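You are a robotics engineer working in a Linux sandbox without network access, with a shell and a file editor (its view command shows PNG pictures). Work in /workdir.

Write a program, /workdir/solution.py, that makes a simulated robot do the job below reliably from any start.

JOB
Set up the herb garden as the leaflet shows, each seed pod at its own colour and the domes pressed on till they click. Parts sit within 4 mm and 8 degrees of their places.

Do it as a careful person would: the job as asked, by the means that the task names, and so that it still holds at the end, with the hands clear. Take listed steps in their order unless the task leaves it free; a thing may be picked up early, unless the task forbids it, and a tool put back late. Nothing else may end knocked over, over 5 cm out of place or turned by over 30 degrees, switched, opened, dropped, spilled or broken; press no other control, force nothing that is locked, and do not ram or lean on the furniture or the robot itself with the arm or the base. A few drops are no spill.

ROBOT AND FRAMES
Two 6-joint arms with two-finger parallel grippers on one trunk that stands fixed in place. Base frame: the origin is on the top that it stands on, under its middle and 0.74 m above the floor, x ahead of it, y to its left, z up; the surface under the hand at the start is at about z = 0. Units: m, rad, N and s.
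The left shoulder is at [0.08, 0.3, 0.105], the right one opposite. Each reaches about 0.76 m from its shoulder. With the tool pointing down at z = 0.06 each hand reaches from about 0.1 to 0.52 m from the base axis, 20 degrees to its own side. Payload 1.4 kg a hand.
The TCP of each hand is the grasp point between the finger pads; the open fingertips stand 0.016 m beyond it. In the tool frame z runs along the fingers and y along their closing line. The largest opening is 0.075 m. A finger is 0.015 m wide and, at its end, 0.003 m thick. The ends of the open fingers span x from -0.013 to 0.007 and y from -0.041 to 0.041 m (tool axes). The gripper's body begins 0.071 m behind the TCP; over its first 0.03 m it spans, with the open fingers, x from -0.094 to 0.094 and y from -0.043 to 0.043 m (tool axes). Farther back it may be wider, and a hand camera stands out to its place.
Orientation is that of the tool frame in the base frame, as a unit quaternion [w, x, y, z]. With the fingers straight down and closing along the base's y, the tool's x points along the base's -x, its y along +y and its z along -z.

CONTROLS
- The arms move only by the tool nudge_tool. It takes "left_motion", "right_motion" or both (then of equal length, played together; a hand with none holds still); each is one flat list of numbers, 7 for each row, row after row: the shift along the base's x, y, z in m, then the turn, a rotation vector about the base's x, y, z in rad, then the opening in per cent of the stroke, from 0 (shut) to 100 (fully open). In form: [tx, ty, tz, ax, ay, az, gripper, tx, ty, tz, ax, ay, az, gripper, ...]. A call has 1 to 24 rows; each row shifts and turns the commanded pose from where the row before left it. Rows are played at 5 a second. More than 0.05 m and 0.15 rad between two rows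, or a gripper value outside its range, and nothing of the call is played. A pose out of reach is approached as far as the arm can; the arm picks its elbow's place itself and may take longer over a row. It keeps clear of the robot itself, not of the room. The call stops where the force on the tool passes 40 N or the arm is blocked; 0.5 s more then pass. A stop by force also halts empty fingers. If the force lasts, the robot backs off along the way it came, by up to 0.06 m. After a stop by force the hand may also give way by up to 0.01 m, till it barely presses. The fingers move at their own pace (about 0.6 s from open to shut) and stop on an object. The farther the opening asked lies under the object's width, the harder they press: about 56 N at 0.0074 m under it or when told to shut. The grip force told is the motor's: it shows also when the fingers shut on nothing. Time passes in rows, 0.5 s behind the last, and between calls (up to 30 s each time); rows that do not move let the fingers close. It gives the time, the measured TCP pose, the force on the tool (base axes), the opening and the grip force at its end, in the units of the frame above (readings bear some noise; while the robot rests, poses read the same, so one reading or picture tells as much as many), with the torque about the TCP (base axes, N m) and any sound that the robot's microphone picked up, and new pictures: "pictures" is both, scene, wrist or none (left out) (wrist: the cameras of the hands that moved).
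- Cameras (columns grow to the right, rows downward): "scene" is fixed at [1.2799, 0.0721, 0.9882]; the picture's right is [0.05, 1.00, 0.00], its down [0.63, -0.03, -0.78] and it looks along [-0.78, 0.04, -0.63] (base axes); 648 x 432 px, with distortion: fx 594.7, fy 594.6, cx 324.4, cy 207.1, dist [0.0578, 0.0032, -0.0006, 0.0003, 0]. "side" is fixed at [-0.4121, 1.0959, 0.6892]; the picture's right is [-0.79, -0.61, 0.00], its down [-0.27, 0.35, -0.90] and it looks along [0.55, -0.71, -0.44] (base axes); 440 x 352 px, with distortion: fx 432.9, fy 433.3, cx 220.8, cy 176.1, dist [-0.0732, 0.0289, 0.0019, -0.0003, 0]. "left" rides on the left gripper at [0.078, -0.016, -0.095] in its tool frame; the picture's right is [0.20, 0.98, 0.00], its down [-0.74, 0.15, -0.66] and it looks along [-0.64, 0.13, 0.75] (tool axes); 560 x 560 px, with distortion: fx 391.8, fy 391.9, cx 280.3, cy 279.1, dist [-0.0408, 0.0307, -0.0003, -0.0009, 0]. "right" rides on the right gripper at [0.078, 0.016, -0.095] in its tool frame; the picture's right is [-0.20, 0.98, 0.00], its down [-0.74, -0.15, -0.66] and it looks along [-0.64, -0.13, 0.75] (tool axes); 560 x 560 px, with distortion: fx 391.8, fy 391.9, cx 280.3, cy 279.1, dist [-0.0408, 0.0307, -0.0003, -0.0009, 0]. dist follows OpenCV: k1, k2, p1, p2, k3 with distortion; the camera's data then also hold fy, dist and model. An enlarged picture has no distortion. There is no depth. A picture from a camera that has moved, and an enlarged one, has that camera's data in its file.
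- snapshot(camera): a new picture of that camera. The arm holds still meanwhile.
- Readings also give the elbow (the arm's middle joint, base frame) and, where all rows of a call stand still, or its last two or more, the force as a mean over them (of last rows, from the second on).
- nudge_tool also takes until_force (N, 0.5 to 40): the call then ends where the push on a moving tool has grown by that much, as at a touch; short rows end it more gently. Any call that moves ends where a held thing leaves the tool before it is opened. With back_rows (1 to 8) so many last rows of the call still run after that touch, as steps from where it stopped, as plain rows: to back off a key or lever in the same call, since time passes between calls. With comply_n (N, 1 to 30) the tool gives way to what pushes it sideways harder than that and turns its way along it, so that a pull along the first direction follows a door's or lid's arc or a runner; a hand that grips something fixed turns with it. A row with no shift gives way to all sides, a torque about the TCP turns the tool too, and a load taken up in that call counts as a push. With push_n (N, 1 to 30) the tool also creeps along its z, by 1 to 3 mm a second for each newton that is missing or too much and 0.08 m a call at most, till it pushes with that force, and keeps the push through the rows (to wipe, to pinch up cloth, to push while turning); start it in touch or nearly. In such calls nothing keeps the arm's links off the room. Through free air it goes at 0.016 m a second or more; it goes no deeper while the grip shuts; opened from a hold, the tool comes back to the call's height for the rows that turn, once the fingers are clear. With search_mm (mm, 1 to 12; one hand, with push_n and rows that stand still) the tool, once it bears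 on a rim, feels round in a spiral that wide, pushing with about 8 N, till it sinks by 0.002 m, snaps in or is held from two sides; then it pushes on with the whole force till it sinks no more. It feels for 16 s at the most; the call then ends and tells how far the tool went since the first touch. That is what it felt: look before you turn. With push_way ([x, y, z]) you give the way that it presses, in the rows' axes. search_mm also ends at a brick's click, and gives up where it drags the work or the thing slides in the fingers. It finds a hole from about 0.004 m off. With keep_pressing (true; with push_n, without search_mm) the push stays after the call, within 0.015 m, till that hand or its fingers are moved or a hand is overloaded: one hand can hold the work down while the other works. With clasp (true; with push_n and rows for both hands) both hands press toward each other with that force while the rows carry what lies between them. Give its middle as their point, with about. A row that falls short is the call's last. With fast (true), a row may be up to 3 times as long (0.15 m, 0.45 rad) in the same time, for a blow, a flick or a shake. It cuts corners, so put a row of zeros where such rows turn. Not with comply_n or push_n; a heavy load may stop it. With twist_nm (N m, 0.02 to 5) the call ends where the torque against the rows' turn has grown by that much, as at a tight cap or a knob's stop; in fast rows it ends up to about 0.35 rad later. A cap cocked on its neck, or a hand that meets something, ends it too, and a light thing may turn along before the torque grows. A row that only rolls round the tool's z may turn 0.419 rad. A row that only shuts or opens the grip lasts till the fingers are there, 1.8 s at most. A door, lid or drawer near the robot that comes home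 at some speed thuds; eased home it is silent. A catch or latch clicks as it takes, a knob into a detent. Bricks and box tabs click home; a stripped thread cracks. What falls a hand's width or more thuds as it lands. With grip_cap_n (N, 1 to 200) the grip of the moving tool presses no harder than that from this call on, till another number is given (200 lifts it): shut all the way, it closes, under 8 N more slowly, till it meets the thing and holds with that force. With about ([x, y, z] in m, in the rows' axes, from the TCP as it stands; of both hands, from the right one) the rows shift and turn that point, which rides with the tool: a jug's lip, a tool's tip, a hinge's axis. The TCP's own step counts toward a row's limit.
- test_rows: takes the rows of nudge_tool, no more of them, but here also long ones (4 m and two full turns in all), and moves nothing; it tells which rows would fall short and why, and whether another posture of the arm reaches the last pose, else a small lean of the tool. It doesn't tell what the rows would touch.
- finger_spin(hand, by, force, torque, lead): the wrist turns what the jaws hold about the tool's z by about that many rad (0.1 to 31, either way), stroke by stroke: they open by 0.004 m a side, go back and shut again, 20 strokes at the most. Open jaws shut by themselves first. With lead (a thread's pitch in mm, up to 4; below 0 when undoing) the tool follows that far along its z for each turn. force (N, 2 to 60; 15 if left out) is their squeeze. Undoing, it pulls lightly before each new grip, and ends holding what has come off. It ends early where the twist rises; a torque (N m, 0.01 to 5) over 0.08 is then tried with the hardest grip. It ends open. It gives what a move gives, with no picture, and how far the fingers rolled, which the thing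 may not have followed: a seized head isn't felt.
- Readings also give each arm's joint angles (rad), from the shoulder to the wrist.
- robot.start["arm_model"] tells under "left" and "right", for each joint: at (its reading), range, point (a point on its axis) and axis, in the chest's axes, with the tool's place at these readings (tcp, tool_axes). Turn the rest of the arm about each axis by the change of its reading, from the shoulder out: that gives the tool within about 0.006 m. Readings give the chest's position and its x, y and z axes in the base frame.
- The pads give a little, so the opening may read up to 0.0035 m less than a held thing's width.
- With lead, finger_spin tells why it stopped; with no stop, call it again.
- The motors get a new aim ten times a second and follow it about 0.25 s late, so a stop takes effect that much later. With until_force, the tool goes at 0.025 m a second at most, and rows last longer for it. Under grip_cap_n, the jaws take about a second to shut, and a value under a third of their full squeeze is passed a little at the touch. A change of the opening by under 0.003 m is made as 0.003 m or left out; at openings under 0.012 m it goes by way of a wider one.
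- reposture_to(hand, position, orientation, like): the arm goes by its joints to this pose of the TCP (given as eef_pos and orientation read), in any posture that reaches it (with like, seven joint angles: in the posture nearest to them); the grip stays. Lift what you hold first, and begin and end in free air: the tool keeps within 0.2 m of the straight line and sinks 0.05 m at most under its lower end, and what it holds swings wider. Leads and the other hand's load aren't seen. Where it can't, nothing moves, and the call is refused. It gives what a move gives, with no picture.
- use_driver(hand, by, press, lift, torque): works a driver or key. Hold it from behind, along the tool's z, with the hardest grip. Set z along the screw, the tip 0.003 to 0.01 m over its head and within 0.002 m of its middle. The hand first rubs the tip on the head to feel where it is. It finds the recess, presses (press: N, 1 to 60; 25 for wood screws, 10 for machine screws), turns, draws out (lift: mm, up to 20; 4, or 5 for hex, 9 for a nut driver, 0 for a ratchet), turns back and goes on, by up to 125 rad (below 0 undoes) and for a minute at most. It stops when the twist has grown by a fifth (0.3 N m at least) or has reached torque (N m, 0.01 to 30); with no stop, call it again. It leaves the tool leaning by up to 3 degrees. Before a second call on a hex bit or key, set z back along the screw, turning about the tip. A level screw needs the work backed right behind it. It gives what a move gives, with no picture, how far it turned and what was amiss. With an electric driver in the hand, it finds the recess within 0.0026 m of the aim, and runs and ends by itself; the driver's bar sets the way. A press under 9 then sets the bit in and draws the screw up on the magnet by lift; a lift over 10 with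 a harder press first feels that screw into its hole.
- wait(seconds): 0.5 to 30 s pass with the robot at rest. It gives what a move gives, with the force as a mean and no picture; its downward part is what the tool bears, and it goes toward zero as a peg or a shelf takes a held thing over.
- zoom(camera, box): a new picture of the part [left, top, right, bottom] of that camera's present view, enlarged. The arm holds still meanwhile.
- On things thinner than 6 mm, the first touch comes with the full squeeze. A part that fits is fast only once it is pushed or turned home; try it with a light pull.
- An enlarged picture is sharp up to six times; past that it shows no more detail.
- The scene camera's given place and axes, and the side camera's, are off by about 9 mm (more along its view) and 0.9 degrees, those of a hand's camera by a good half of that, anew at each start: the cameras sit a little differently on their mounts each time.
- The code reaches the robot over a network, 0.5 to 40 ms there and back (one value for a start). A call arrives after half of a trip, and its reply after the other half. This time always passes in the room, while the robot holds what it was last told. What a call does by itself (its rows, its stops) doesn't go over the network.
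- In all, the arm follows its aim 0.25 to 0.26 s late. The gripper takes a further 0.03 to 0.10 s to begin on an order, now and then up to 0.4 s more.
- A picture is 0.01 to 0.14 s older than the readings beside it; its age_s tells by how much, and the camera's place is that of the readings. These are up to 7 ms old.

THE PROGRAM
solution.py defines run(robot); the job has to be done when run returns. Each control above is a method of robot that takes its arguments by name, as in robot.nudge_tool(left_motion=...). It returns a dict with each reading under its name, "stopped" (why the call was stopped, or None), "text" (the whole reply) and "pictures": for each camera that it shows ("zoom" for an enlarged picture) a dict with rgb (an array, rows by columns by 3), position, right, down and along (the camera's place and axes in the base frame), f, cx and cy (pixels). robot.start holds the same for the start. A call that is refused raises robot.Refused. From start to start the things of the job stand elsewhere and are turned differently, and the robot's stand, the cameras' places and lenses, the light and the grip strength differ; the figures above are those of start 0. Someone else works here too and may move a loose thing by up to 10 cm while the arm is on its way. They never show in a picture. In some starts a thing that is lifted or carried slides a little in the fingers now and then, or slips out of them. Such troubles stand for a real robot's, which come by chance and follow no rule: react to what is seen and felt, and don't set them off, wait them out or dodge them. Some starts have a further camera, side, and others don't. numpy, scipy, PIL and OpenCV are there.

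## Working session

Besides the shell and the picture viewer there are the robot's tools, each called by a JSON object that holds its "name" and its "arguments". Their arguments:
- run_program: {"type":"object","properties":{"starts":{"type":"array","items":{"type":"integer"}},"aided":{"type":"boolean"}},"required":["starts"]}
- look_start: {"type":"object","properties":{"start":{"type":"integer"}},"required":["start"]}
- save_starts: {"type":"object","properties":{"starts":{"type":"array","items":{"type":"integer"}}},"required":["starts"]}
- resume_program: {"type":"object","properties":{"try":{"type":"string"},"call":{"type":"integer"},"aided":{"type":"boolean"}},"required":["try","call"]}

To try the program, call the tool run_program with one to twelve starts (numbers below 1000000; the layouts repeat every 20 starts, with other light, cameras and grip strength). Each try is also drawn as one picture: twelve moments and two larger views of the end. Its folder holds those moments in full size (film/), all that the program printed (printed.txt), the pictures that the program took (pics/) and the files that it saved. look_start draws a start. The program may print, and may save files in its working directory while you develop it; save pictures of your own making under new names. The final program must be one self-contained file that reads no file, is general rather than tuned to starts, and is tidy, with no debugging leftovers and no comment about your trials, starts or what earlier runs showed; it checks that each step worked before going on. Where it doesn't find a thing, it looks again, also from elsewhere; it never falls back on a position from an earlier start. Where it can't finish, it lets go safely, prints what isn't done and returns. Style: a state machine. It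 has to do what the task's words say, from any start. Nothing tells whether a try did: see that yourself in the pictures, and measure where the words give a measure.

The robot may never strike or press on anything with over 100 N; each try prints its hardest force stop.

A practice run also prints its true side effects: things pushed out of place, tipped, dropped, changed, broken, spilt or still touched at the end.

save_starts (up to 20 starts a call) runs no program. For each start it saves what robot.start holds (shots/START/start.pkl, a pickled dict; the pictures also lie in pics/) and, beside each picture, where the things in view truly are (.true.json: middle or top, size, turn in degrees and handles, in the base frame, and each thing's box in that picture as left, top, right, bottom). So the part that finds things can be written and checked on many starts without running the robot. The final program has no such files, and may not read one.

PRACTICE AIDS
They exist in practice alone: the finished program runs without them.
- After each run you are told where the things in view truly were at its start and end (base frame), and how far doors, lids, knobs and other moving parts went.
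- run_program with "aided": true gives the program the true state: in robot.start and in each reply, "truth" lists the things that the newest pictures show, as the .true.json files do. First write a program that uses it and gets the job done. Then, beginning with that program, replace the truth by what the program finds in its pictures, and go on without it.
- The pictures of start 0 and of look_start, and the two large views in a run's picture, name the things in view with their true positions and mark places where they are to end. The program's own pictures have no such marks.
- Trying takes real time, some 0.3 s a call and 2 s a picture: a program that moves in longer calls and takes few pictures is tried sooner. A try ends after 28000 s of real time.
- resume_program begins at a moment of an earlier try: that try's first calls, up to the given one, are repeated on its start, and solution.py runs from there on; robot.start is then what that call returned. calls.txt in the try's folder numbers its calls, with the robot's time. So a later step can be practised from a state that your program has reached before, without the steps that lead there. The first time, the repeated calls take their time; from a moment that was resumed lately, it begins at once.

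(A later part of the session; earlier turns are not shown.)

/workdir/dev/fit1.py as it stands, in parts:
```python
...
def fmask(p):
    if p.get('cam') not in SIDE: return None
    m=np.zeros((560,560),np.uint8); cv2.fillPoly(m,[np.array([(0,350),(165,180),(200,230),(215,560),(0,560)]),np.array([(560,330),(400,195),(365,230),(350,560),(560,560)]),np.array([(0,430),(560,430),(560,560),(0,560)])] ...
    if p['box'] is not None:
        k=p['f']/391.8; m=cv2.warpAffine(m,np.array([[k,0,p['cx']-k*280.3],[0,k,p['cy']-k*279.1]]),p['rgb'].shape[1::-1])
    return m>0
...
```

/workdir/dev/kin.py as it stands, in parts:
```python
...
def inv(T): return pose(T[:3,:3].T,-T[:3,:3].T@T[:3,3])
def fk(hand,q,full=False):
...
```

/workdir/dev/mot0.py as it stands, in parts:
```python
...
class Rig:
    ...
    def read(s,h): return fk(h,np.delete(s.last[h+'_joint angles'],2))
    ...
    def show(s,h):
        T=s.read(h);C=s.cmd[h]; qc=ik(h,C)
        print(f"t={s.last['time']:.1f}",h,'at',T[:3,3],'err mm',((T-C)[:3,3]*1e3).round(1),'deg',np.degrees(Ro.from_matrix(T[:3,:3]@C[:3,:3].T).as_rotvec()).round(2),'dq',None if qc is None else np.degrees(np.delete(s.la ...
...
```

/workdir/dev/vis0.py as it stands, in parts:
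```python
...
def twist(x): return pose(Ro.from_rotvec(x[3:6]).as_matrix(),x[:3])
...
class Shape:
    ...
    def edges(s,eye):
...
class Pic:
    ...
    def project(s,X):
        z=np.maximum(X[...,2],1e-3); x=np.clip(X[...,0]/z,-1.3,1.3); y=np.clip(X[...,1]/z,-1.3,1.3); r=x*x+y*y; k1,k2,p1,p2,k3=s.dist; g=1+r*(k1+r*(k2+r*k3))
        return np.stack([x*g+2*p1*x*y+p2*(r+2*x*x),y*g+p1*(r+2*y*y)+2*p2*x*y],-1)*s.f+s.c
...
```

View /workdir/pics/a.png

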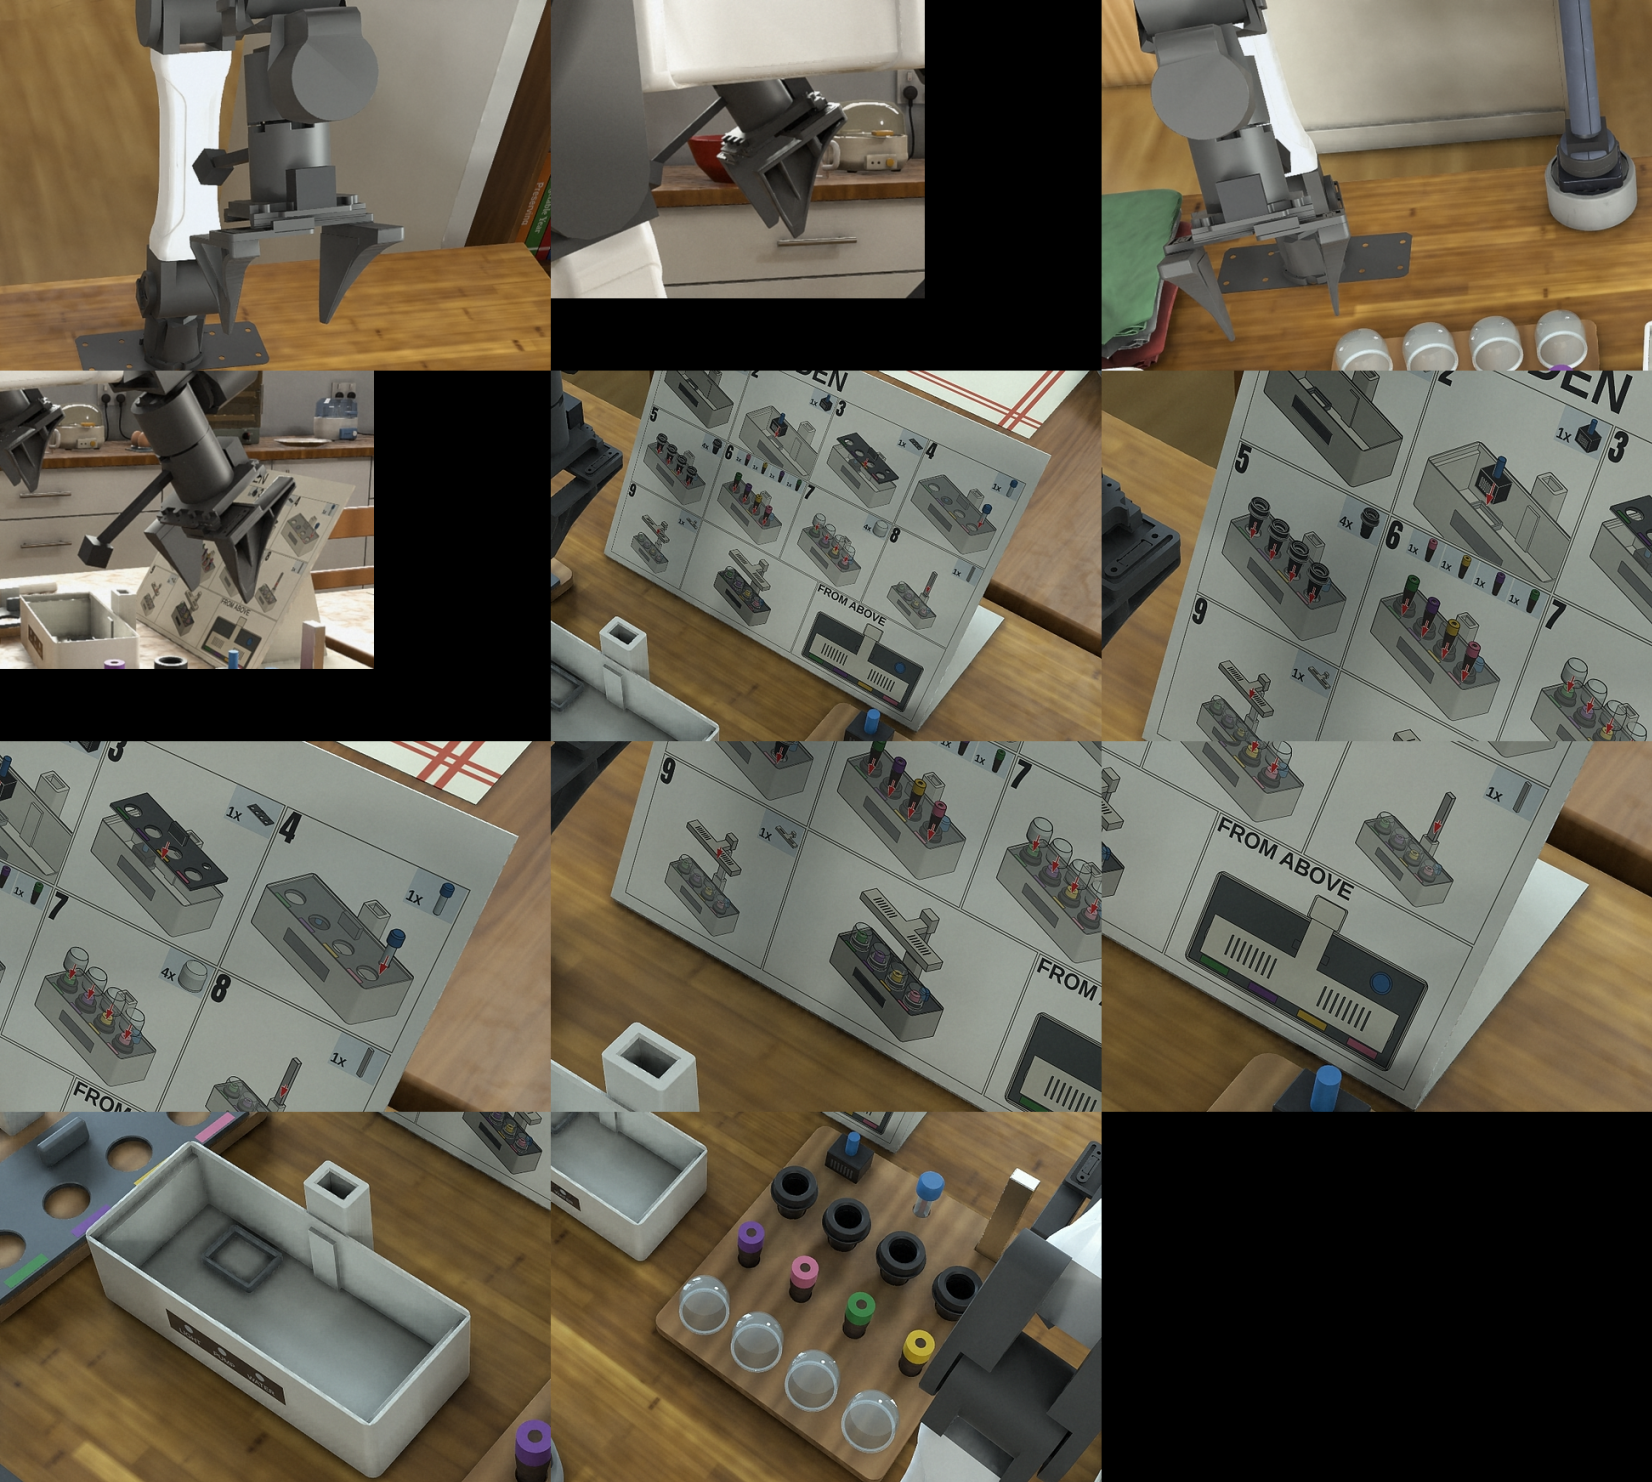

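```bash
mkdir -p /workdir/src && cd /workdir/src && cat > a_geometry.py <<'E'
"""Sets up the herb garden as its leaflet shows.

The parts are found and followed by fitting their outlines to the pictures. A Kalman filter keeps
their poses together with the errors of the arms and cameras. A state machine (Job) takes the parts
in the leaflet's order, checks every step in the pictures, and repeats or looks again where needed.
"""
import itertools
from dataclasses import dataclass

import cv2
import numpy as np
from scipy.spatial import ConvexHull
from scipy.spatial.transform import Rotation

MM = 0.001
DEG = np.pi / 180
X, Y, Z = np.eye(3)


# ----------------------------------------------------------------------------------------------
# Poses: 4x4 matrices. Twists: a shift and a rotation vector.

def unit(v):
    v = np.asarray(v, float)
    return v / np.maximum(np.linalg.norm(v, axis=-1, keepdims=True), 1e-12)


def skew(v):
    return np.array([[0, -v[2], v[1]], [v[2], 0, -v[0]], [-v[1], v[0], 0]])


def rot(axis, angle):
    k = skew(axis)
    return np.eye(3) + np.sin(angle) * k + (1 - np.cos(angle)) * k @ k


def rotvec(rotation):
    return Rotation.from_matrix(rotation).as_rotvec()


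def pose(position=(0, 0, 0), rotation=np.eye(3)):
    result = np.eye(4)
    result[:3, :3], result[:3, 3] = rotation, position
    return result


def inverse(t):
    return pose(-t[:3, :3].T @ t[:3, 3], t[:3, :3].T)


def apply(t, points):
    return np.asarray(points) @ t[:3, :3].T + t[:3, 3]


def raised(t, height):
    return pose(height * Z) @ t


def heading(t):
    return np.arctan2(t[1, 0] - t[0, 1], t[0, 0] + t[1, 1])


def lean(t):
    return np.arccos(np.clip(t[2, 2], -1, 1))


def screw(turn):
    angle, k = max(np.linalg.norm(turn), 1e-4), skew(turn)
    return np.eye(3) + (1 - np.cos(angle)) / angle ** 2 * k + (angle - np.sin(angle)) / angle ** 3 * k @ k


def exp(twist):
    return pose(screw(twist[3:]) @ twist[:3], Rotation.from_rotvec(twist[3:]).as_matrix())


def log(t):
    turn = rotvec(t[:3, :3])
    return np.r_[np.linalg.solve(screw(turn), t[:3, 3]), turn]


def adjoint(t):
    result = np.zeros((6, 6))
    result[:3, :3] = result[3:, 3:] = t[:3, :3]
    result[:3, 3:] = skew(t[:3, 3]) @ t[:3, :3]
    return result


def spread(shift_mm, turn_deg):
    """Standard deviations of a twist."""
    return np.r_[np.broadcast_to(shift_mm, 3) * MM, np.broadcast_to(turn_deg, 3) * DEG]


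# ----------------------------------------------------------------------------------------------
# Kinematics of an arm, in the frame of its own foot. side is +1 for the left arm, -1 for the right.

SIDES = {"left": 1, "right": -1}
SHOULDER = np.array([0.02, 0, 0.105])
UPPER_ARM, FOREARM, WRIST = 0.264, np.array([0.245, 0, 0.06]), 0.074
TOOL = np.array([0.044, 0, 0.1663])
DOWN = np.diag([-1.0, 1, -1])
JOINTS_LOW = np.array([-2.583, -1.536, 0.49, -1.536, 0.035, -2.059])
JOINTS_HIGH = np.array([3.019, 2.059, 3.054, 1.536, 3.107, 2.059])


def foot(side):
    return pose((0.06, 0.3 * side, 0))


def forward(side, q):
    """The tool's pose, a point on each joint's axis, and the axes."""
    swing = rot(Z, -side * q[0])
    shoulder = swing @ SHOULDER
    elbow = shoulder + swing @ rot(Y, q[1]) @ Z * UPPER_ARM
    wrist = elbow + swing @ rot(Y, q[1] + q[2] - np.pi / 2) @ FOREARM
    pitch = swing @ rot(Y, q[1] + q[2] + q[3] - np.pi)
    knuckle = wrist - pitch @ Z * WRIST
    tool = pitch @ rot(X, side * (q[4] - np.pi / 2)) @ rot(Z, side * q[5]) @ DOWN
    points = np.array([np.zeros(3), shoulder, elbow, wrist, knuckle, knuckle])
    axes = np.array([-side * Z, swing @ Y, swing @ Y, swing @ Y, side * pitch @ X, -side * tool @ Z])
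    return pose(knuckle + tool @ TOOL, tool), points, axes


def joint_twists(side, q):
    _, points, axes = forward(side, q)
    return np.hstack([np.cross(points, axes), axes]).T


def backward(side, tool):
    """The joint angles for a pose of the tool, or None if it is too far."""
    knuckle = tool[:3, 3] - tool[:3, :3] @ TOOL
    swing = np.arctan2(knuckle[1], knuckle[0])
    m = rot(Z, -swing) @ tool[:3, :3] @ DOWN
    pitch = np.arctan2(m[0, 2], m[2, 2])
    out = np.hypot(*knuckle[:2]) - SHOULDER[0] + WRIST * np.sin(pitch)
    up = knuckle[2] - SHOULDER[2] + WRIST * np.cos(pitch)
    a, b, d = UPPER_ARM, np.linalg.norm(FOREARM), np.hypot(out, up)
    if not 0.05 < d < a + b:
        return None
    shoulder = np.arctan2(out, up) - np.arccos((a * a + d * d - b * b) / (2 * a * d))
    elbow = np.pi - np.arccos((a * a + b * b - d * d) / (2 * a * b)) + np.arctan2(FOREARM[2], FOREARM[0])
    return np.array([-side * swing, shoulder, elbow, pitch + np.pi - shoulder - elbow,
                     np.pi / 2 - side * np.arcsin(m[1, 2]), side * np.arctan2(m[1, 0], m[1, 1])])


def margin(q):
    """How far the joints stay from their limits."""
    return -1.0 if q is None else min((q - JOINTS_LOW).min(), (JOINTS_HIGH - q).min())


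def pointing(azimuth, tilt):
    """The tool's rotation with the fingers tilted from straight down toward an azimuth."""
    return rot(Z, azimuth) @ rot(Y, -tilt) @ DOWN


E
cat > b_shapes.py <<'E'
# ----------------------------------------------------------------------------------------------
# Shapes, in millimetres: x runs from front to back, y along the garden, z up from the underside.

POD_COLOURS = ("green", "purple", "yellow", "pink")
POT_HOLES = [(-16, y) for y in (96, 32, -32, -96)]
GAUGE_HOLE, CRADLE, SOCKET = (31, -85), (26, 64.5), (71.6, 0)
LABEL_X = -46.6


class Shape:
    """The edges that pictures show of a thing, spots of known colour, and convex solids."""

    def __init__(self, clear=False):
        self.clear = clear
        self.edges = np.zeros((0, 15))    # centre, tangent, both faces' normals, rounding, two weights
        self.flanks = np.zeros((0, 8))    # axis x, y, radius, z, normal r, z, side, weight
        self.spots = np.zeros((0, 6))     # point, normal
        self.colours = []
        self.solids = []                  # each a list of planes

    def edge(self, points, tangents, a, b, rounding, weight, crease):
        """weight counts where the edge is an outline, crease times as much where both faces show."""
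        count = len(points)
        tangents, a, b = (np.broadcast_to(v, (count, 3)) for v in (tangents, a, b))
        centres = points - rounding * (a + b) / (1 + a[0] @ b[0])
        extras = np.tile([rounding * MM, weight, weight * crease], (count, 1))
        self.edges = np.vstack([self.edges, np.hstack([centres * MM, tangents, a, b, extras])])

    def line(self, p, q, count, a=Z, b=None, rounding=0.0, weight=1.0, crease=1.0):
        p, q = np.array(p, float), np.array(q, float)
        points = p + (q - p) * (np.arange(count)[:, None] + 0.5) / count
        self.edge(points, unit(q - p), unit(a), unit(a if b is None else b), rounding, weight, crease)

    def frame(self, corners, counts, normal=Z, weight=1.0):
        for p, q, count in zip(corners, corners[1:] + corners[:1], counts * 2):
            self.line(p, q, count, normal, weight=weight)

    def rectangle(self, at, half, z, counts, weight=1.0):
        signs = ((1, 1), (-1, 1), (-1, -1), (1, -1))
        self.frame([(at[0] + i * half[0], at[1] + j * half[1], z) for i, j in signs], counts, Z, weight)

    def ring(self, radius, z, count, at=(0, 0), a=(0, 1), b=None, weight=1.0, crease=1.0):
        """a and b are the faces' normals as (outward, upward)."""
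        angles = np.arange(count) * 2 * np.pi / count
        out = np.column_stack([np.cos(angles), np.sin(angles), np.zeros(count)])
        a, b = (out * n[0] + Z * n[1] for n in (unit(a), unit(a if b is None else b)))
        self.edge(out * radius + [*at, z], np.cross(Z, out), a, b, 0.0, weight, crease)

    def spot(self, colour, points, normal=Z):
        points = np.array(points, float)
        self.spots = np.vstack([self.spots, np.hstack([points * MM, np.broadcast_to(normal, points.shape)])])
        self.colours += [colour] * len(points)

    def band(self, colour, radius, z, at=(0, 0), on_top=False):
        out = np.array([rot(Z, k * np.pi / 3) @ X for k in range(6)])
        self.spot(colour, out * radius + [*at, z], Z if on_top else out)

    def solid(self, points):
        planes = ConvexHull(np.array(points, float) * MM).equations
        self.solids.append(np.unique(planes.round(7), axis=0))

    def block(self, low, high):
        self.solid(list(itertools.product(*zip(low, high))))

    def cone(self, r0, z0, r1, z1, at=(0, 0)):
        self.solid([rot(Z, k * np.pi / 6) @ X * r + [*at, z] for k in range(12) for r, z in ((r0, z0), (r1, z1))])

    def box(self, low, high, counts, rounding=0.0, corner=None, crease=0.5, foot=True):
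        """The edges of a box; corner is the rounding of the upright ones."""
        ends, corner = np.array([low, high], float), rounding if corner is None else corner
        for i, u, v in itertools.product(range(3), (0, 1), (0, 1)):
            j, k = (i + 1) % 3, (i + 2) % 3
            p, inset = np.zeros(3), rounding if i == 2 else corner
            p[i], p[j], p[k] = ends[0, i] + inset, ends[u, j], ends[v, k]
            q = p.copy()
            q[i] = ends[1, i] - inset
            if counts[i] and (i == 2 or foot or p[2] > low[2]):
                self.line(p, q, counts[i], np.eye(3)[j] * (2 * u - 1), np.eye(3)[k] * (2 * v - 1),
                          corner if i == 2 else rounding, crease=crease)

    def lathe(self, profile, count, at=(0, 0)):
        """A round thing from rows of radius, height and the weight of the ring there."""
        profile = np.array(profile, float)
        steps = np.diff(profile[:, :2], axis=0)
        normals = unit(steps[:, ::-1] * [1, -1])
        for (r, z, weight), a, b in zip(profile[1:-1], normals, normals[1:]):
            if weight:
                self.ring(r, z, count, at, a, b, weight)
        for start, step, normal in zip(profile, steps, normals):
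            samples = round(np.linalg.norm(step) / 5) if normal[0] > 0.2 else 0
            for k, side in itertools.product(range(samples), (1, -1)):
                place = np.r_[at, start[:2] + step * (k + 0.5) / samples] * MM
                self.flanks = np.vstack([self.flanks, [*place, *normal, side, 1.0]])

    def outline(self, eye):
        """Points, tangents and weights of the edges as seen from an eye, or from each of many."""
        eye = eye[..., None, :]
        centre, tangent, a, b = (self.edges[:, k:k + 3] for k in (0, 3, 6, 9))
        sight, between = unit(eye - centre), unit(a + b)
        sees_a, sees_b = (sight * a).sum(-1) > 0.03, (sight * b).sum(-1) > 0.03
        grazing = unit(np.cross(tangent, sight))
        grazing *= np.sign((grazing * between).sum(-1, keepdims=True))
        points = centre + self.edges[:, 12:13] * np.where((sees_a & sees_b)[..., None], between, grazing)
        weights = np.where(sees_a & sees_b, self.edges[:, 14], (sees_a | sees_b) * self.edges[:, 13])
        x, y, r, z, out, up, side, weight = self.flanks.T
        dx, dy = eye[..., 0] - x, eye[..., 1] - y
        cosine = (r - up * (eye[..., 2] - z) / out) / np.maximum(np.hypot(dx, dy), 1e-9)
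        angle = np.arctan2(dy, dx) + side * np.arccos(np.clip(cosine, -1, 1))
        c, s, zero = np.cos(angle), np.sin(angle), 0 * angle
        return (np.concatenate([points, np.stack([x + r * c, y + r * s, z + zero], -1)], -2),
                np.concatenate([tangent + 0 * points, np.stack([-up * c, -up * s, out + zero], -1)], -2),
                np.concatenate([weights, weight * (np.abs(cosine) < 1)], -1))

    def extent(self):
        """The middle of the shape and the radius that holds it."""
        points = self.edges[:, :3]
        middle = (points.min(0) + points.max(0)) / 2
        return middle, np.linalg.norm(points - middle, axis=1).max()


def tank_shape():
    s = Shape()
    w, length, rim = 57.5, 133.2, 76
    s.box((-w, -length, 0), (w, length, rim), (14, 30, 8), corner=7, crease=0)
    for g in (1, -1):
        s.block((g * w, -length + 3, 0), (g * (w - 3), length - 3, rim))
        s.block((-w + 3, g * length, 0), (w - 3, g * (length - 3), rim))
        s.line((g * (w - 2.9), 8 - length, rim), (g * (w - 2.9), length - 8, rim), 20, Z, -g * X, crease=0)
        s.line((8 - w, g * (length - 2.9), rim), (w - 8, g * (length - 2.9), rim), 10, Z, -g * Y, crease=0)
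        s.spot("white", [(g * w, y, z) for y in (-110, -75, 75, 110) for z in (20, 58)], g * X)
        s.spot("white", [(x, g * length, z) for x in (-35, 35) for z in (20, 58)], g * Y)
        s.spot("white", [(g * (w - 3), y, 60) for y in (-110, -60, 60, 110)], -g * X)
    low, high = (SOCKET[0] - 14.1, -20.2, 0), (SOCKET[0] + 14.1, 20.2, 105)
    s.box(low, high, (6, 8, 14), 1, 3, crease=0.2)
    s.block(low, high)
    s.rectangle(SOCKET, (8.7, 13.7), 105, (5, 7))
    s.spot("white", [(high[0], 0, z) for z in (30, 60, 90)], X)
    s.spot("white", [(low[0], y, 92) for y in (-10, 10)], -X)
    s.frame([(-w, 54.8, 27.5), (-w, -54.8, 27.5), (-w, -54.8, 50.9), (-w, 54.8, 50.9)], (14, 4), -X)
    s.rectangle(CRADLE, (20.5, 25.5), 12, (6, 8), 0.4)
    return s


def deck_shape():
    s = Shape()
    s.box((-53, -128.5, 0), (53, 128.5, 5), (12, 26, 0), corner=2)
    s.block((-53, -128.5, 0), (53, 128.5, 5))
    for x, y in POT_HOLES:
        s.ring(17.7, 5, 20, (x, y))
        s.rectangle((LABEL_X, y), (4.8, 18.2), 5, (2, 6))
        s.spot("label", [(LABEL_X, y + d, 5) for d in (-10, 0, 10)])
        s.spot("slate", [(44, y, 5), (10, y + 16, 5)])
    s.ring(8.1, 5, 12, GAUGE_HOLE)
    s.box((18.1, -21.6, 5), (27.9, 21.6, 28), (1, 6, 4), 2, crease=0.3, foot=False)
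    s.block((18.1, -21.6, 5), (27.9, 21.6, 28))
    return s


def lamp_shape():
    s = Shape()
    for low, high, counts, rounding, crease in (((-13.1, -18.2, 0), (13.1, 18.2, 34), (6, 8, 6), 1, 0.3),
                                                ((-67, -14.4, 0), (-13, 14.4, 16), (10, 0, 0), 2, 0.2),
                                                ((-112, -118, 0), (-66, 118, 16), (8, 32, 2), 3, 0)):
        s.box(low, high, counts, rounding, 3, crease)
        s.block(low, high)
    s.spot("white", [(x, y, 16) for x in (-106, -72) for y in (-108, -65, -20, 20, 65, 108)])
    s.spot("white", [(-55, 0, 16), (-40, 0, 16), (-25, 0, 16), (0, 10, 34), (0, -10, 34)])
    return s


def pump_shape():
    s = Shape()
    s.box((-15, -20, 0), (15, 20, 27.5), (7, 9, 6), 1)
    s.block((-15, -20, 0), (15, 20, 27.5))
    s.lathe([(0, 27.5, 0), (5.9, 27.5, 1), (5.9, 54, 1), (0, 54, 0)], 12)
    s.cone(5.9, 27.5, 5.9, 54)
    s.band("blue", 5.9, 44)
    s.band("blue", 2.5, 54, on_top=True)
    s.spot("black", [(x, y, 27.5) for x in (-10, 10) for y in (-15, 15)])
    for g in (1, -1):
        s.spot("black", [(g * 15, y, 6) for y in (-14, 14)], g * X)
        s.spot("black", [(x, g * 20, 12) for x in (-9, 9)], g * Y)
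    return s


def gauge_shape():
    s = Shape()
    s.lathe([(0, 0, 0), (7.8, 0, 1), (7.8, 50.2, 0), (12.4, 50.2, 1), (12.4, 65.9, 0), (10.2, 69, 1), (0, 69, 0)], 20)
    s.cone(7.8, 0, 7.8, 50.2)
    s.cone(12.4, 50.2, 12.4, 67)
    s.band("blue", 12.4, 58)
    s.band("blue", 7, 69, on_top=True)
    return s


def pot_shape():
    s = Shape()
    s.lathe([(0, 0, 0), (11.7, 0, 1), (17.2, 42.5, 0), (23.8, 42.5, 1), (23.8, 44, 0.5), (21, 44, 0.4),
             (21, 57.1, 0.6), (20.1, 58, 0), (15, 58, 0.5), (12.9, 56, 0.7), (12.9, 50, 0)], 28)
    s.cone(11.7, 0, 17.2, 42.5)
    s.cone(23.8, 42.2, 23.8, 44)
    s.cone(21, 44, 21, 56)
    s.band("black", 18, 58, on_top=True)
    s.band("black", 21, 51)
    return s


def pod_shape(colour):
    s = Shape()
    s.lathe([(0, 0, 0), (8.5, 0, 1), (12.6, 45.5, 1), (12.6, 64, 1), (0, 64, 0)], 22)
    s.ring(4.5, 64, 10)
    s.cone(8.5, 0, 12.6, 45.5)
    s.cone(12.6, 45.5, 12.6, 64)
    s.band(colour, 12.6, 57)
    s.band(colour, 8.5, 64, on_top=True)
    return s


def dome_shape():
    s = Shape(clear=True)
    s.lathe([(0, 0, 0), (24, 0, 1), (24, 26.9, 0), (20.8, 37, 0), (12.3, 41, 0), (0, 42, 0)], 32)
    s.ring(20.9, 1.6, 32, a=(0, 1), b=(-1, 0))
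    s.cone(24, 0, 24, 27)
    s.cone(24, 27, 17, 41)
    return s


def post_shape():
    s = Shape()
    s.box((-7, -12, 0), (7, 12, 145), (4, 6, 16), 1)
    s.block((-7, -12, 0), (7, 12, 145))
    return s


def gripper_shape(width):
    """The fingers as their own camera sees them, and the solids of the hand, in tool axes."""
    s = Shape()
    for g in (1, -1):
        def at(x, y, z):
            return np.array([x, g * (width / MM / 2 + y), z])
        tip, tip_out, knee = at(5.95, 0, 16.9), at(5.95, 3.25, 16.9), at(-7.4, 0, 14.3)
        far, near, bend, root = at(-72, 3.3, -60), at(7.2, 2.3, -40), at(6.85, 7.5, -11.4), at(7, 22.9, -48.9)
        s.line(knee, far, 24, -g * Y, (-0.8, 0, 0.6))
        s.line(tip, near, 16, -g * Y, (1, 0, 0.1), crease=0.3)
        s.line(tip_out, bend, 10, (1, 0, 0.1))
        s.line(bend, root, 20, (1, 0, 0.1))
        s.line(tip, tip_out, 3, (1, 0, 0.1), weight=2)
        s.line(tip + (knee - tip) * 0.4, knee, 5, -g * Y, (-0.6, 0, 0.8))
        s.solid([tip, tip_out, knee, knee + g * 3 * Y, bend, at(7, 0, -11), at(-30, 1, -11), at(-30, 7.5, -11)])
        s.solid([bend, at(7, 0, -11), at(-30, 1, -11), at(-30, 7.5, -11), far, root, at(7, 2, -60), at(-72, 30, -60)])
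    s.block((-90, -width / MM / 2 - 40, -90), (14, width / MM / 2 + 40, -50))
    s.block((-85, -40, -260), (-5, 40, -90))
    return s


E
cat > c_filter.py <<'E'
# ----------------------------------------------------------------------------------------------
# What is believed about the world: a tree of frames whose links are unknowns of one Kalman filter.

class Unknown:
    """Six uncertain numbers: a pose, or the offsets of an arm's joints."""

    def __init__(self, value):
        self.value = value

    def corrected(self, value, step):
        self.value = value + step if value.ndim == 1 else value @ exp(step)


class Filter:
    def __init__(self):
        self.unknowns, self.cov = [], np.zeros((0, 0))

    def slot(self, unknown):
        start = 6 * self.unknowns.index(unknown)
        return slice(start, start + 6)

    def add(self, value, sigma):
        self.unknowns.append(Unknown(value))
        self.cov = np.pad(self.cov, (0, 6))
        self.loosen(self.unknowns[-1], sigma)
        return self.unknowns[-1]

    def remove(self, unknown):
        slot = self.slot(unknown)
        self.cov = np.delete(np.delete(self.cov, slot, 0), slot, 1)
        self.unknowns.remove(unknown)

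    def loosen(self, unknown, sigma, keep=1.0):
        """Adds doubt to an unknown; keep below 1 also forgets part of what was learnt about it."""
        slot = self.slot(unknown)
        self.cov[slot] *= keep
        self.cov[:, slot] *= keep
        self.cov[slot, slot] += np.diag(np.square(sigma))

    def values(self):
        return [unknown.value for unknown in self.unknowns]

    def assume(self, values, step):
        for unknown, value, part in zip(self.unknowns, values, step.reshape(-1, 6)):
            unknown.corrected(value, part)

    def measure(self, jacobian, residual, sigma):
        reach = self.cov @ jacobian.T
        gain = reach @ np.linalg.inv(jacobian @ reach + np.diag(np.square(sigma)))
        self.assume(self.values(), gain @ residual)
        self.shrink(gain @ reach.T)

    def shrink(self, amount):
        self.cov = self.cov - (amount + amount.T) / 2


class Frame:
    """A pose that hangs on its parent's by an unknown."""

    def __init__(self, belief, parent, link):
        self.belief, self.parent, self.link = belief, parent, link

    def parent_pose(self):
        return self.parent.pose() if self.parent else np.eye(4)

    def pose(self):
        return self.parent_pose() @ self.link.value

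    def twists(self):
        return adjoint(self.pose())

    def jacobian(self):
        """How the pose moves, as a twist in the world, with the filter's unknowns."""
        result = self.parent.jacobian() if self.parent else np.zeros((6, len(self.belief.cov)))
        result[:, self.belief.slot(self.link)] += self.twists()
        return result

    def jacobian_from(self, other):
        """How the pose moves relative to another frame, as a twist in its own axes."""
        return adjoint(inverse(self.pose())) @ (self.jacobian() - (other.jacobian() if other else 0))

    def hang_on(self, parent):
        """Changes the parent and leaves the pose and all that is known about it as they are."""
        belief, slot, rows = self.belief, self.belief.slot(self.link), self.jacobian_from(parent)
        belief.cov[slot] = rows @ belief.cov
        belief.cov[:, slot] = belief.cov @ rows.T
        place, self.parent = self.pose(), parent
        self.link.value = inverse(self.parent_pose()) @ place

    def put(self, parent, local, sigma):
        """Starts anew at a pose relative to a parent."""
        self.parent, self.link.value = parent, local
        self.belief.loosen(self.link, sigma, keep=0.0)

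    def hangs_on(self, other):
        return self is other or (self.parent is not None and self.parent.hangs_on(other))


class JointFrame(Frame):
    """The tool on an arm's foot, at joint readings that are off by unknown offsets."""

    def __init__(self, belief, parent, link, side, joints):
        super().__init__(belief, parent, link)
        self.side, self.joints = side, joints

    def pose(self):
        return self.parent_pose() @ forward(self.side, self.joints + self.link.value)[0]

    def twists(self):
        return adjoint(self.parent_pose()) @ joint_twists(self.side, self.joints + self.link.value)


@dataclass(eq=False)
class Thing:
    kind: str
    shape: Shape
    frame: Frame
    misses: int = 0


class Solids:
    """Convex solids in the world, for lines of sight and for clearance."""

    def __init__(self, placed_shapes):
        solids = [planes @ inverse(place) for place, shape in placed_shapes for planes in shape.solids]
        solids = solids or [np.array([[0, 0, 1.0, 1.0]])]
        self.planes = np.vstack(solids)
        self.starts = np.cumsum([0] + [len(planes) for planes in solids[:-1]])

    def heights(self, points):
        return points @ self.planes[:, :3].T + self.planes[:, 3]

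    def distance(self, points):
        return np.maximum.reduceat(self.heights(points), self.starts, axis=1).min(1)

    def hide(self, eye, points, grown):
        """Whether the solids, grown by so much, lie between the eye and each point."""
        height = self.heights(points) - grown
        slope = self.heights(eye) - grown - height
        crossing = -height / np.where(np.abs(slope) < 1e-12, 1e-12, slope)
        enter = np.maximum.reduceat(np.where(slope < 0, crossing, 0), self.starts, axis=1)
        leave = np.minimum.reduceat(np.where(slope < 0, 1, crossing), self.starts, axis=1)
        return (np.maximum(enter, 0) < np.minimum(leave, 1)).any(1)


E
cd /workdir && cat > dev/t.py <<'E'
import sys;sys.path.insert(0,'/workdir/dev')
import fit1,pickle,numpy as np
exec(open('src/a_geometry.py').read()+open('src/b_shapes.py').read()+open('src/c_filter.py').read())
import kin
q=np.array([.3,.5,1.3,1.1,1.2,.4])
for h,s in SIDES.items():
    print(np.abs(foot(s)@forward(s,q)[0]-kin.fk(h,q)).max(),np.abs(backward(s,forward(s,q)[0])-q).max(),np.abs(np.array([log(forward(s,q+e*1e-6)[0]@inverse(forward(s,q)[0]))/1e-6 for e in np.eye(6)]).T-joint_twists(s,q)).max())
views=pickle.load(open('dev/views.pkl','rb')); Ws=pickle.load(open('dev/Ws.pkl','rb'))
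S=dict(tank=tank_shape(),deck=deck_shape(),lamp=lamp_shape(),pump=pump_shape(),gauge=gauge_shape(),pot=pot_shape(),dome=dome_shape(),post=post_shape())
D={}
for v in views:
    p=v['ps'][0]; pic=fit1.Pic(p); C=v['C']; W=[]; m=fit1.fmask(p)
    for n,T in Ws[v['start']]:
        if n=='pod': W.append((n,T,pod_shape(['purple','pink','green','yellow'][int(round((-T[1,3]-.042)/.062))])))
        elif n in S: W.append((n,T,S[n]))
    so=Solids([(T,s) for n,T,s in W if not s.clear])
    for n,T,s in W:
        if not len(s.spots): continue
        P=apply(T,s.spots[:,:3]); N=s.spots[:,3:]@T[:3,:3].T; Xc=apply(inverse(C),P); U=pic.project(Xc)
        ok=((unit(C[:3,3]-P)*N).sum(1)>.35)&~so.hide(C[:3,3],P,-.0006)&(U>3).all(1)&(U<[pic.w-4,pic.h-4]).all(1)&(Xc[:,2]>.05)
        for i in np.flatnonzero(ok):
            u=U[i].round().astype(int)
            if m is not None and m[u[1],u[0]]: continue
            c=s.colours[i]
            if c=='label': c='L'+POD_COLOURS[int(round((.096-s.spots[i,1])/.064))]
            D.setdefault(c+(n if c in('white','black','blue') else ''),[]).append(pic.F[u[1],u[0]])
    for P in[(.2,.15,0),(.5,.0,0),(.25,.3,0),(.35,-.135,.016),(.43,-.11,.016),(.25,.48,.016)]:
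        Xc=apply(inverse(C),P);u=pic.project(Xc).round().astype(int)
        if Xc[2]>.05 and (u>3).all() and (u<[pic.w-4,pic.h-4]).all() and (m is None or not m[u[1],u[0]]): D.setdefault('wood',[]).append(pic.F[u[1],u[0]])
np.set_printoptions(precision=2,suppress=True,linewidth=170)
for k,a in D.items(): a=np.array(a); print(k.ljust(10),len(a),*np.percentile(a,[5,25,50,75,95],axis=0).T)
E
python3 dev/t.py
```

```text
1.3877787807814457e-17 2.220446049250313e-16 3.02115665817837e-10
1.3877787807814457e-17 2.220446049250313e-16 3.02115665817837e-10
slate      357 [4.52 4.72 4.82 4.92 5.2 ] [-0.24 -0.13 -0.1  -0.06  0.02] [-0.    0.01  0.01  0.03  0.05]
whitelamp  762 [4.8  5.45 5.5  5.58 5.63] [-0.1  -0.01  0.01  0.05  0.1 ] [-0.01  0.01  0.02  0.03  0.05]
whitetank  736 [4.5  4.91 5.09 5.22 5.43] [-0.08  0.04  0.08  0.13  0.21] [0.01 0.02 0.03 0.04 0.06]
Lgreen     111 [4.3  4.67 4.74 4.85 5.44] [-0.19 -0.11 -0.07 -0.02  0.07] [0.   0.08 0.62 0.72 0.83]
Lpurple    115 [4.26 4.68 4.94 5.03 5.15] [-0.34 -0.27 -0.24 -0.18  0.06] [-0.7  -0.62 -0.58 -0.09  0.02]
Lyellow    122 [4.37 4.97 5.1  5.17 5.25] [-0.12  0.95  1.21  1.29  1.41] [0.01 0.39 0.51 0.56 0.62]
Lpink      149 [4.84 5.14 5.19 5.27 5.47] [-0.03  0.26  0.33  0.35  0.4 ] [-0.51 -0.49 -0.46 -0.43 -0.01]
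wood       368 [3.84 4.48 4.71 4.93 5.29] [-0.08  0.07  0.48  0.69  0.88] [-0.01  0.02  0.05  0.09  0.18]
blackpot   2072 [3.89 4.19 4.39 4.63 4.86] [-0.1  -0.03  0.01  0.1   0.25] [-0.02 -0.    0.01  0.02  0.04]
purple     532 [4.51 4.75 4.93 5.08 5.22] [-0.32 -0.27 -0.23 -0.17 -0.1 ] [-0.69 -0.64 -0.57 -0.49 -0.33]
bluegauge  399 [4.53 4.79 4.9  5.09 5.32] [-1.08 -0.95 -0.8  -0.55 -0.09] [-0.01  0.02  0.07  0.11  0.16]
pink       512 [4.7  5.   5.18 5.29 5.34] [0.13 0.27 0.31 0.39 0.5 ] [-0.51 -0.48 -0.43 -0.4  -0.05]
green      499 [4.38 4.61 4.74 4.85 4.95] [-0.14 -0.1  -0.05  0.05  0.15] [0.01 0.6  0.69 0.77 0.83]
yellow     462 [4.66 4.9  5.05 5.15 5.26] [-0.05  1.06  1.21  1.39  1.58] [0.01 0.44 0.52 0.6  0.68]
bluepump   536 [4.47 4.71 4.89 5.   5.25] [-1.08 -0.95 -0.82 -0.61 -0.02] [-0.01  0.03  0.08  0.11  0.15]
blackpump  457 [3.82 4.12 4.3  4.57 5.11] [-0.15 -0.04  0.03  0.18  0.33] [-0.02 -0.    0.01  0.03  0.04]
```

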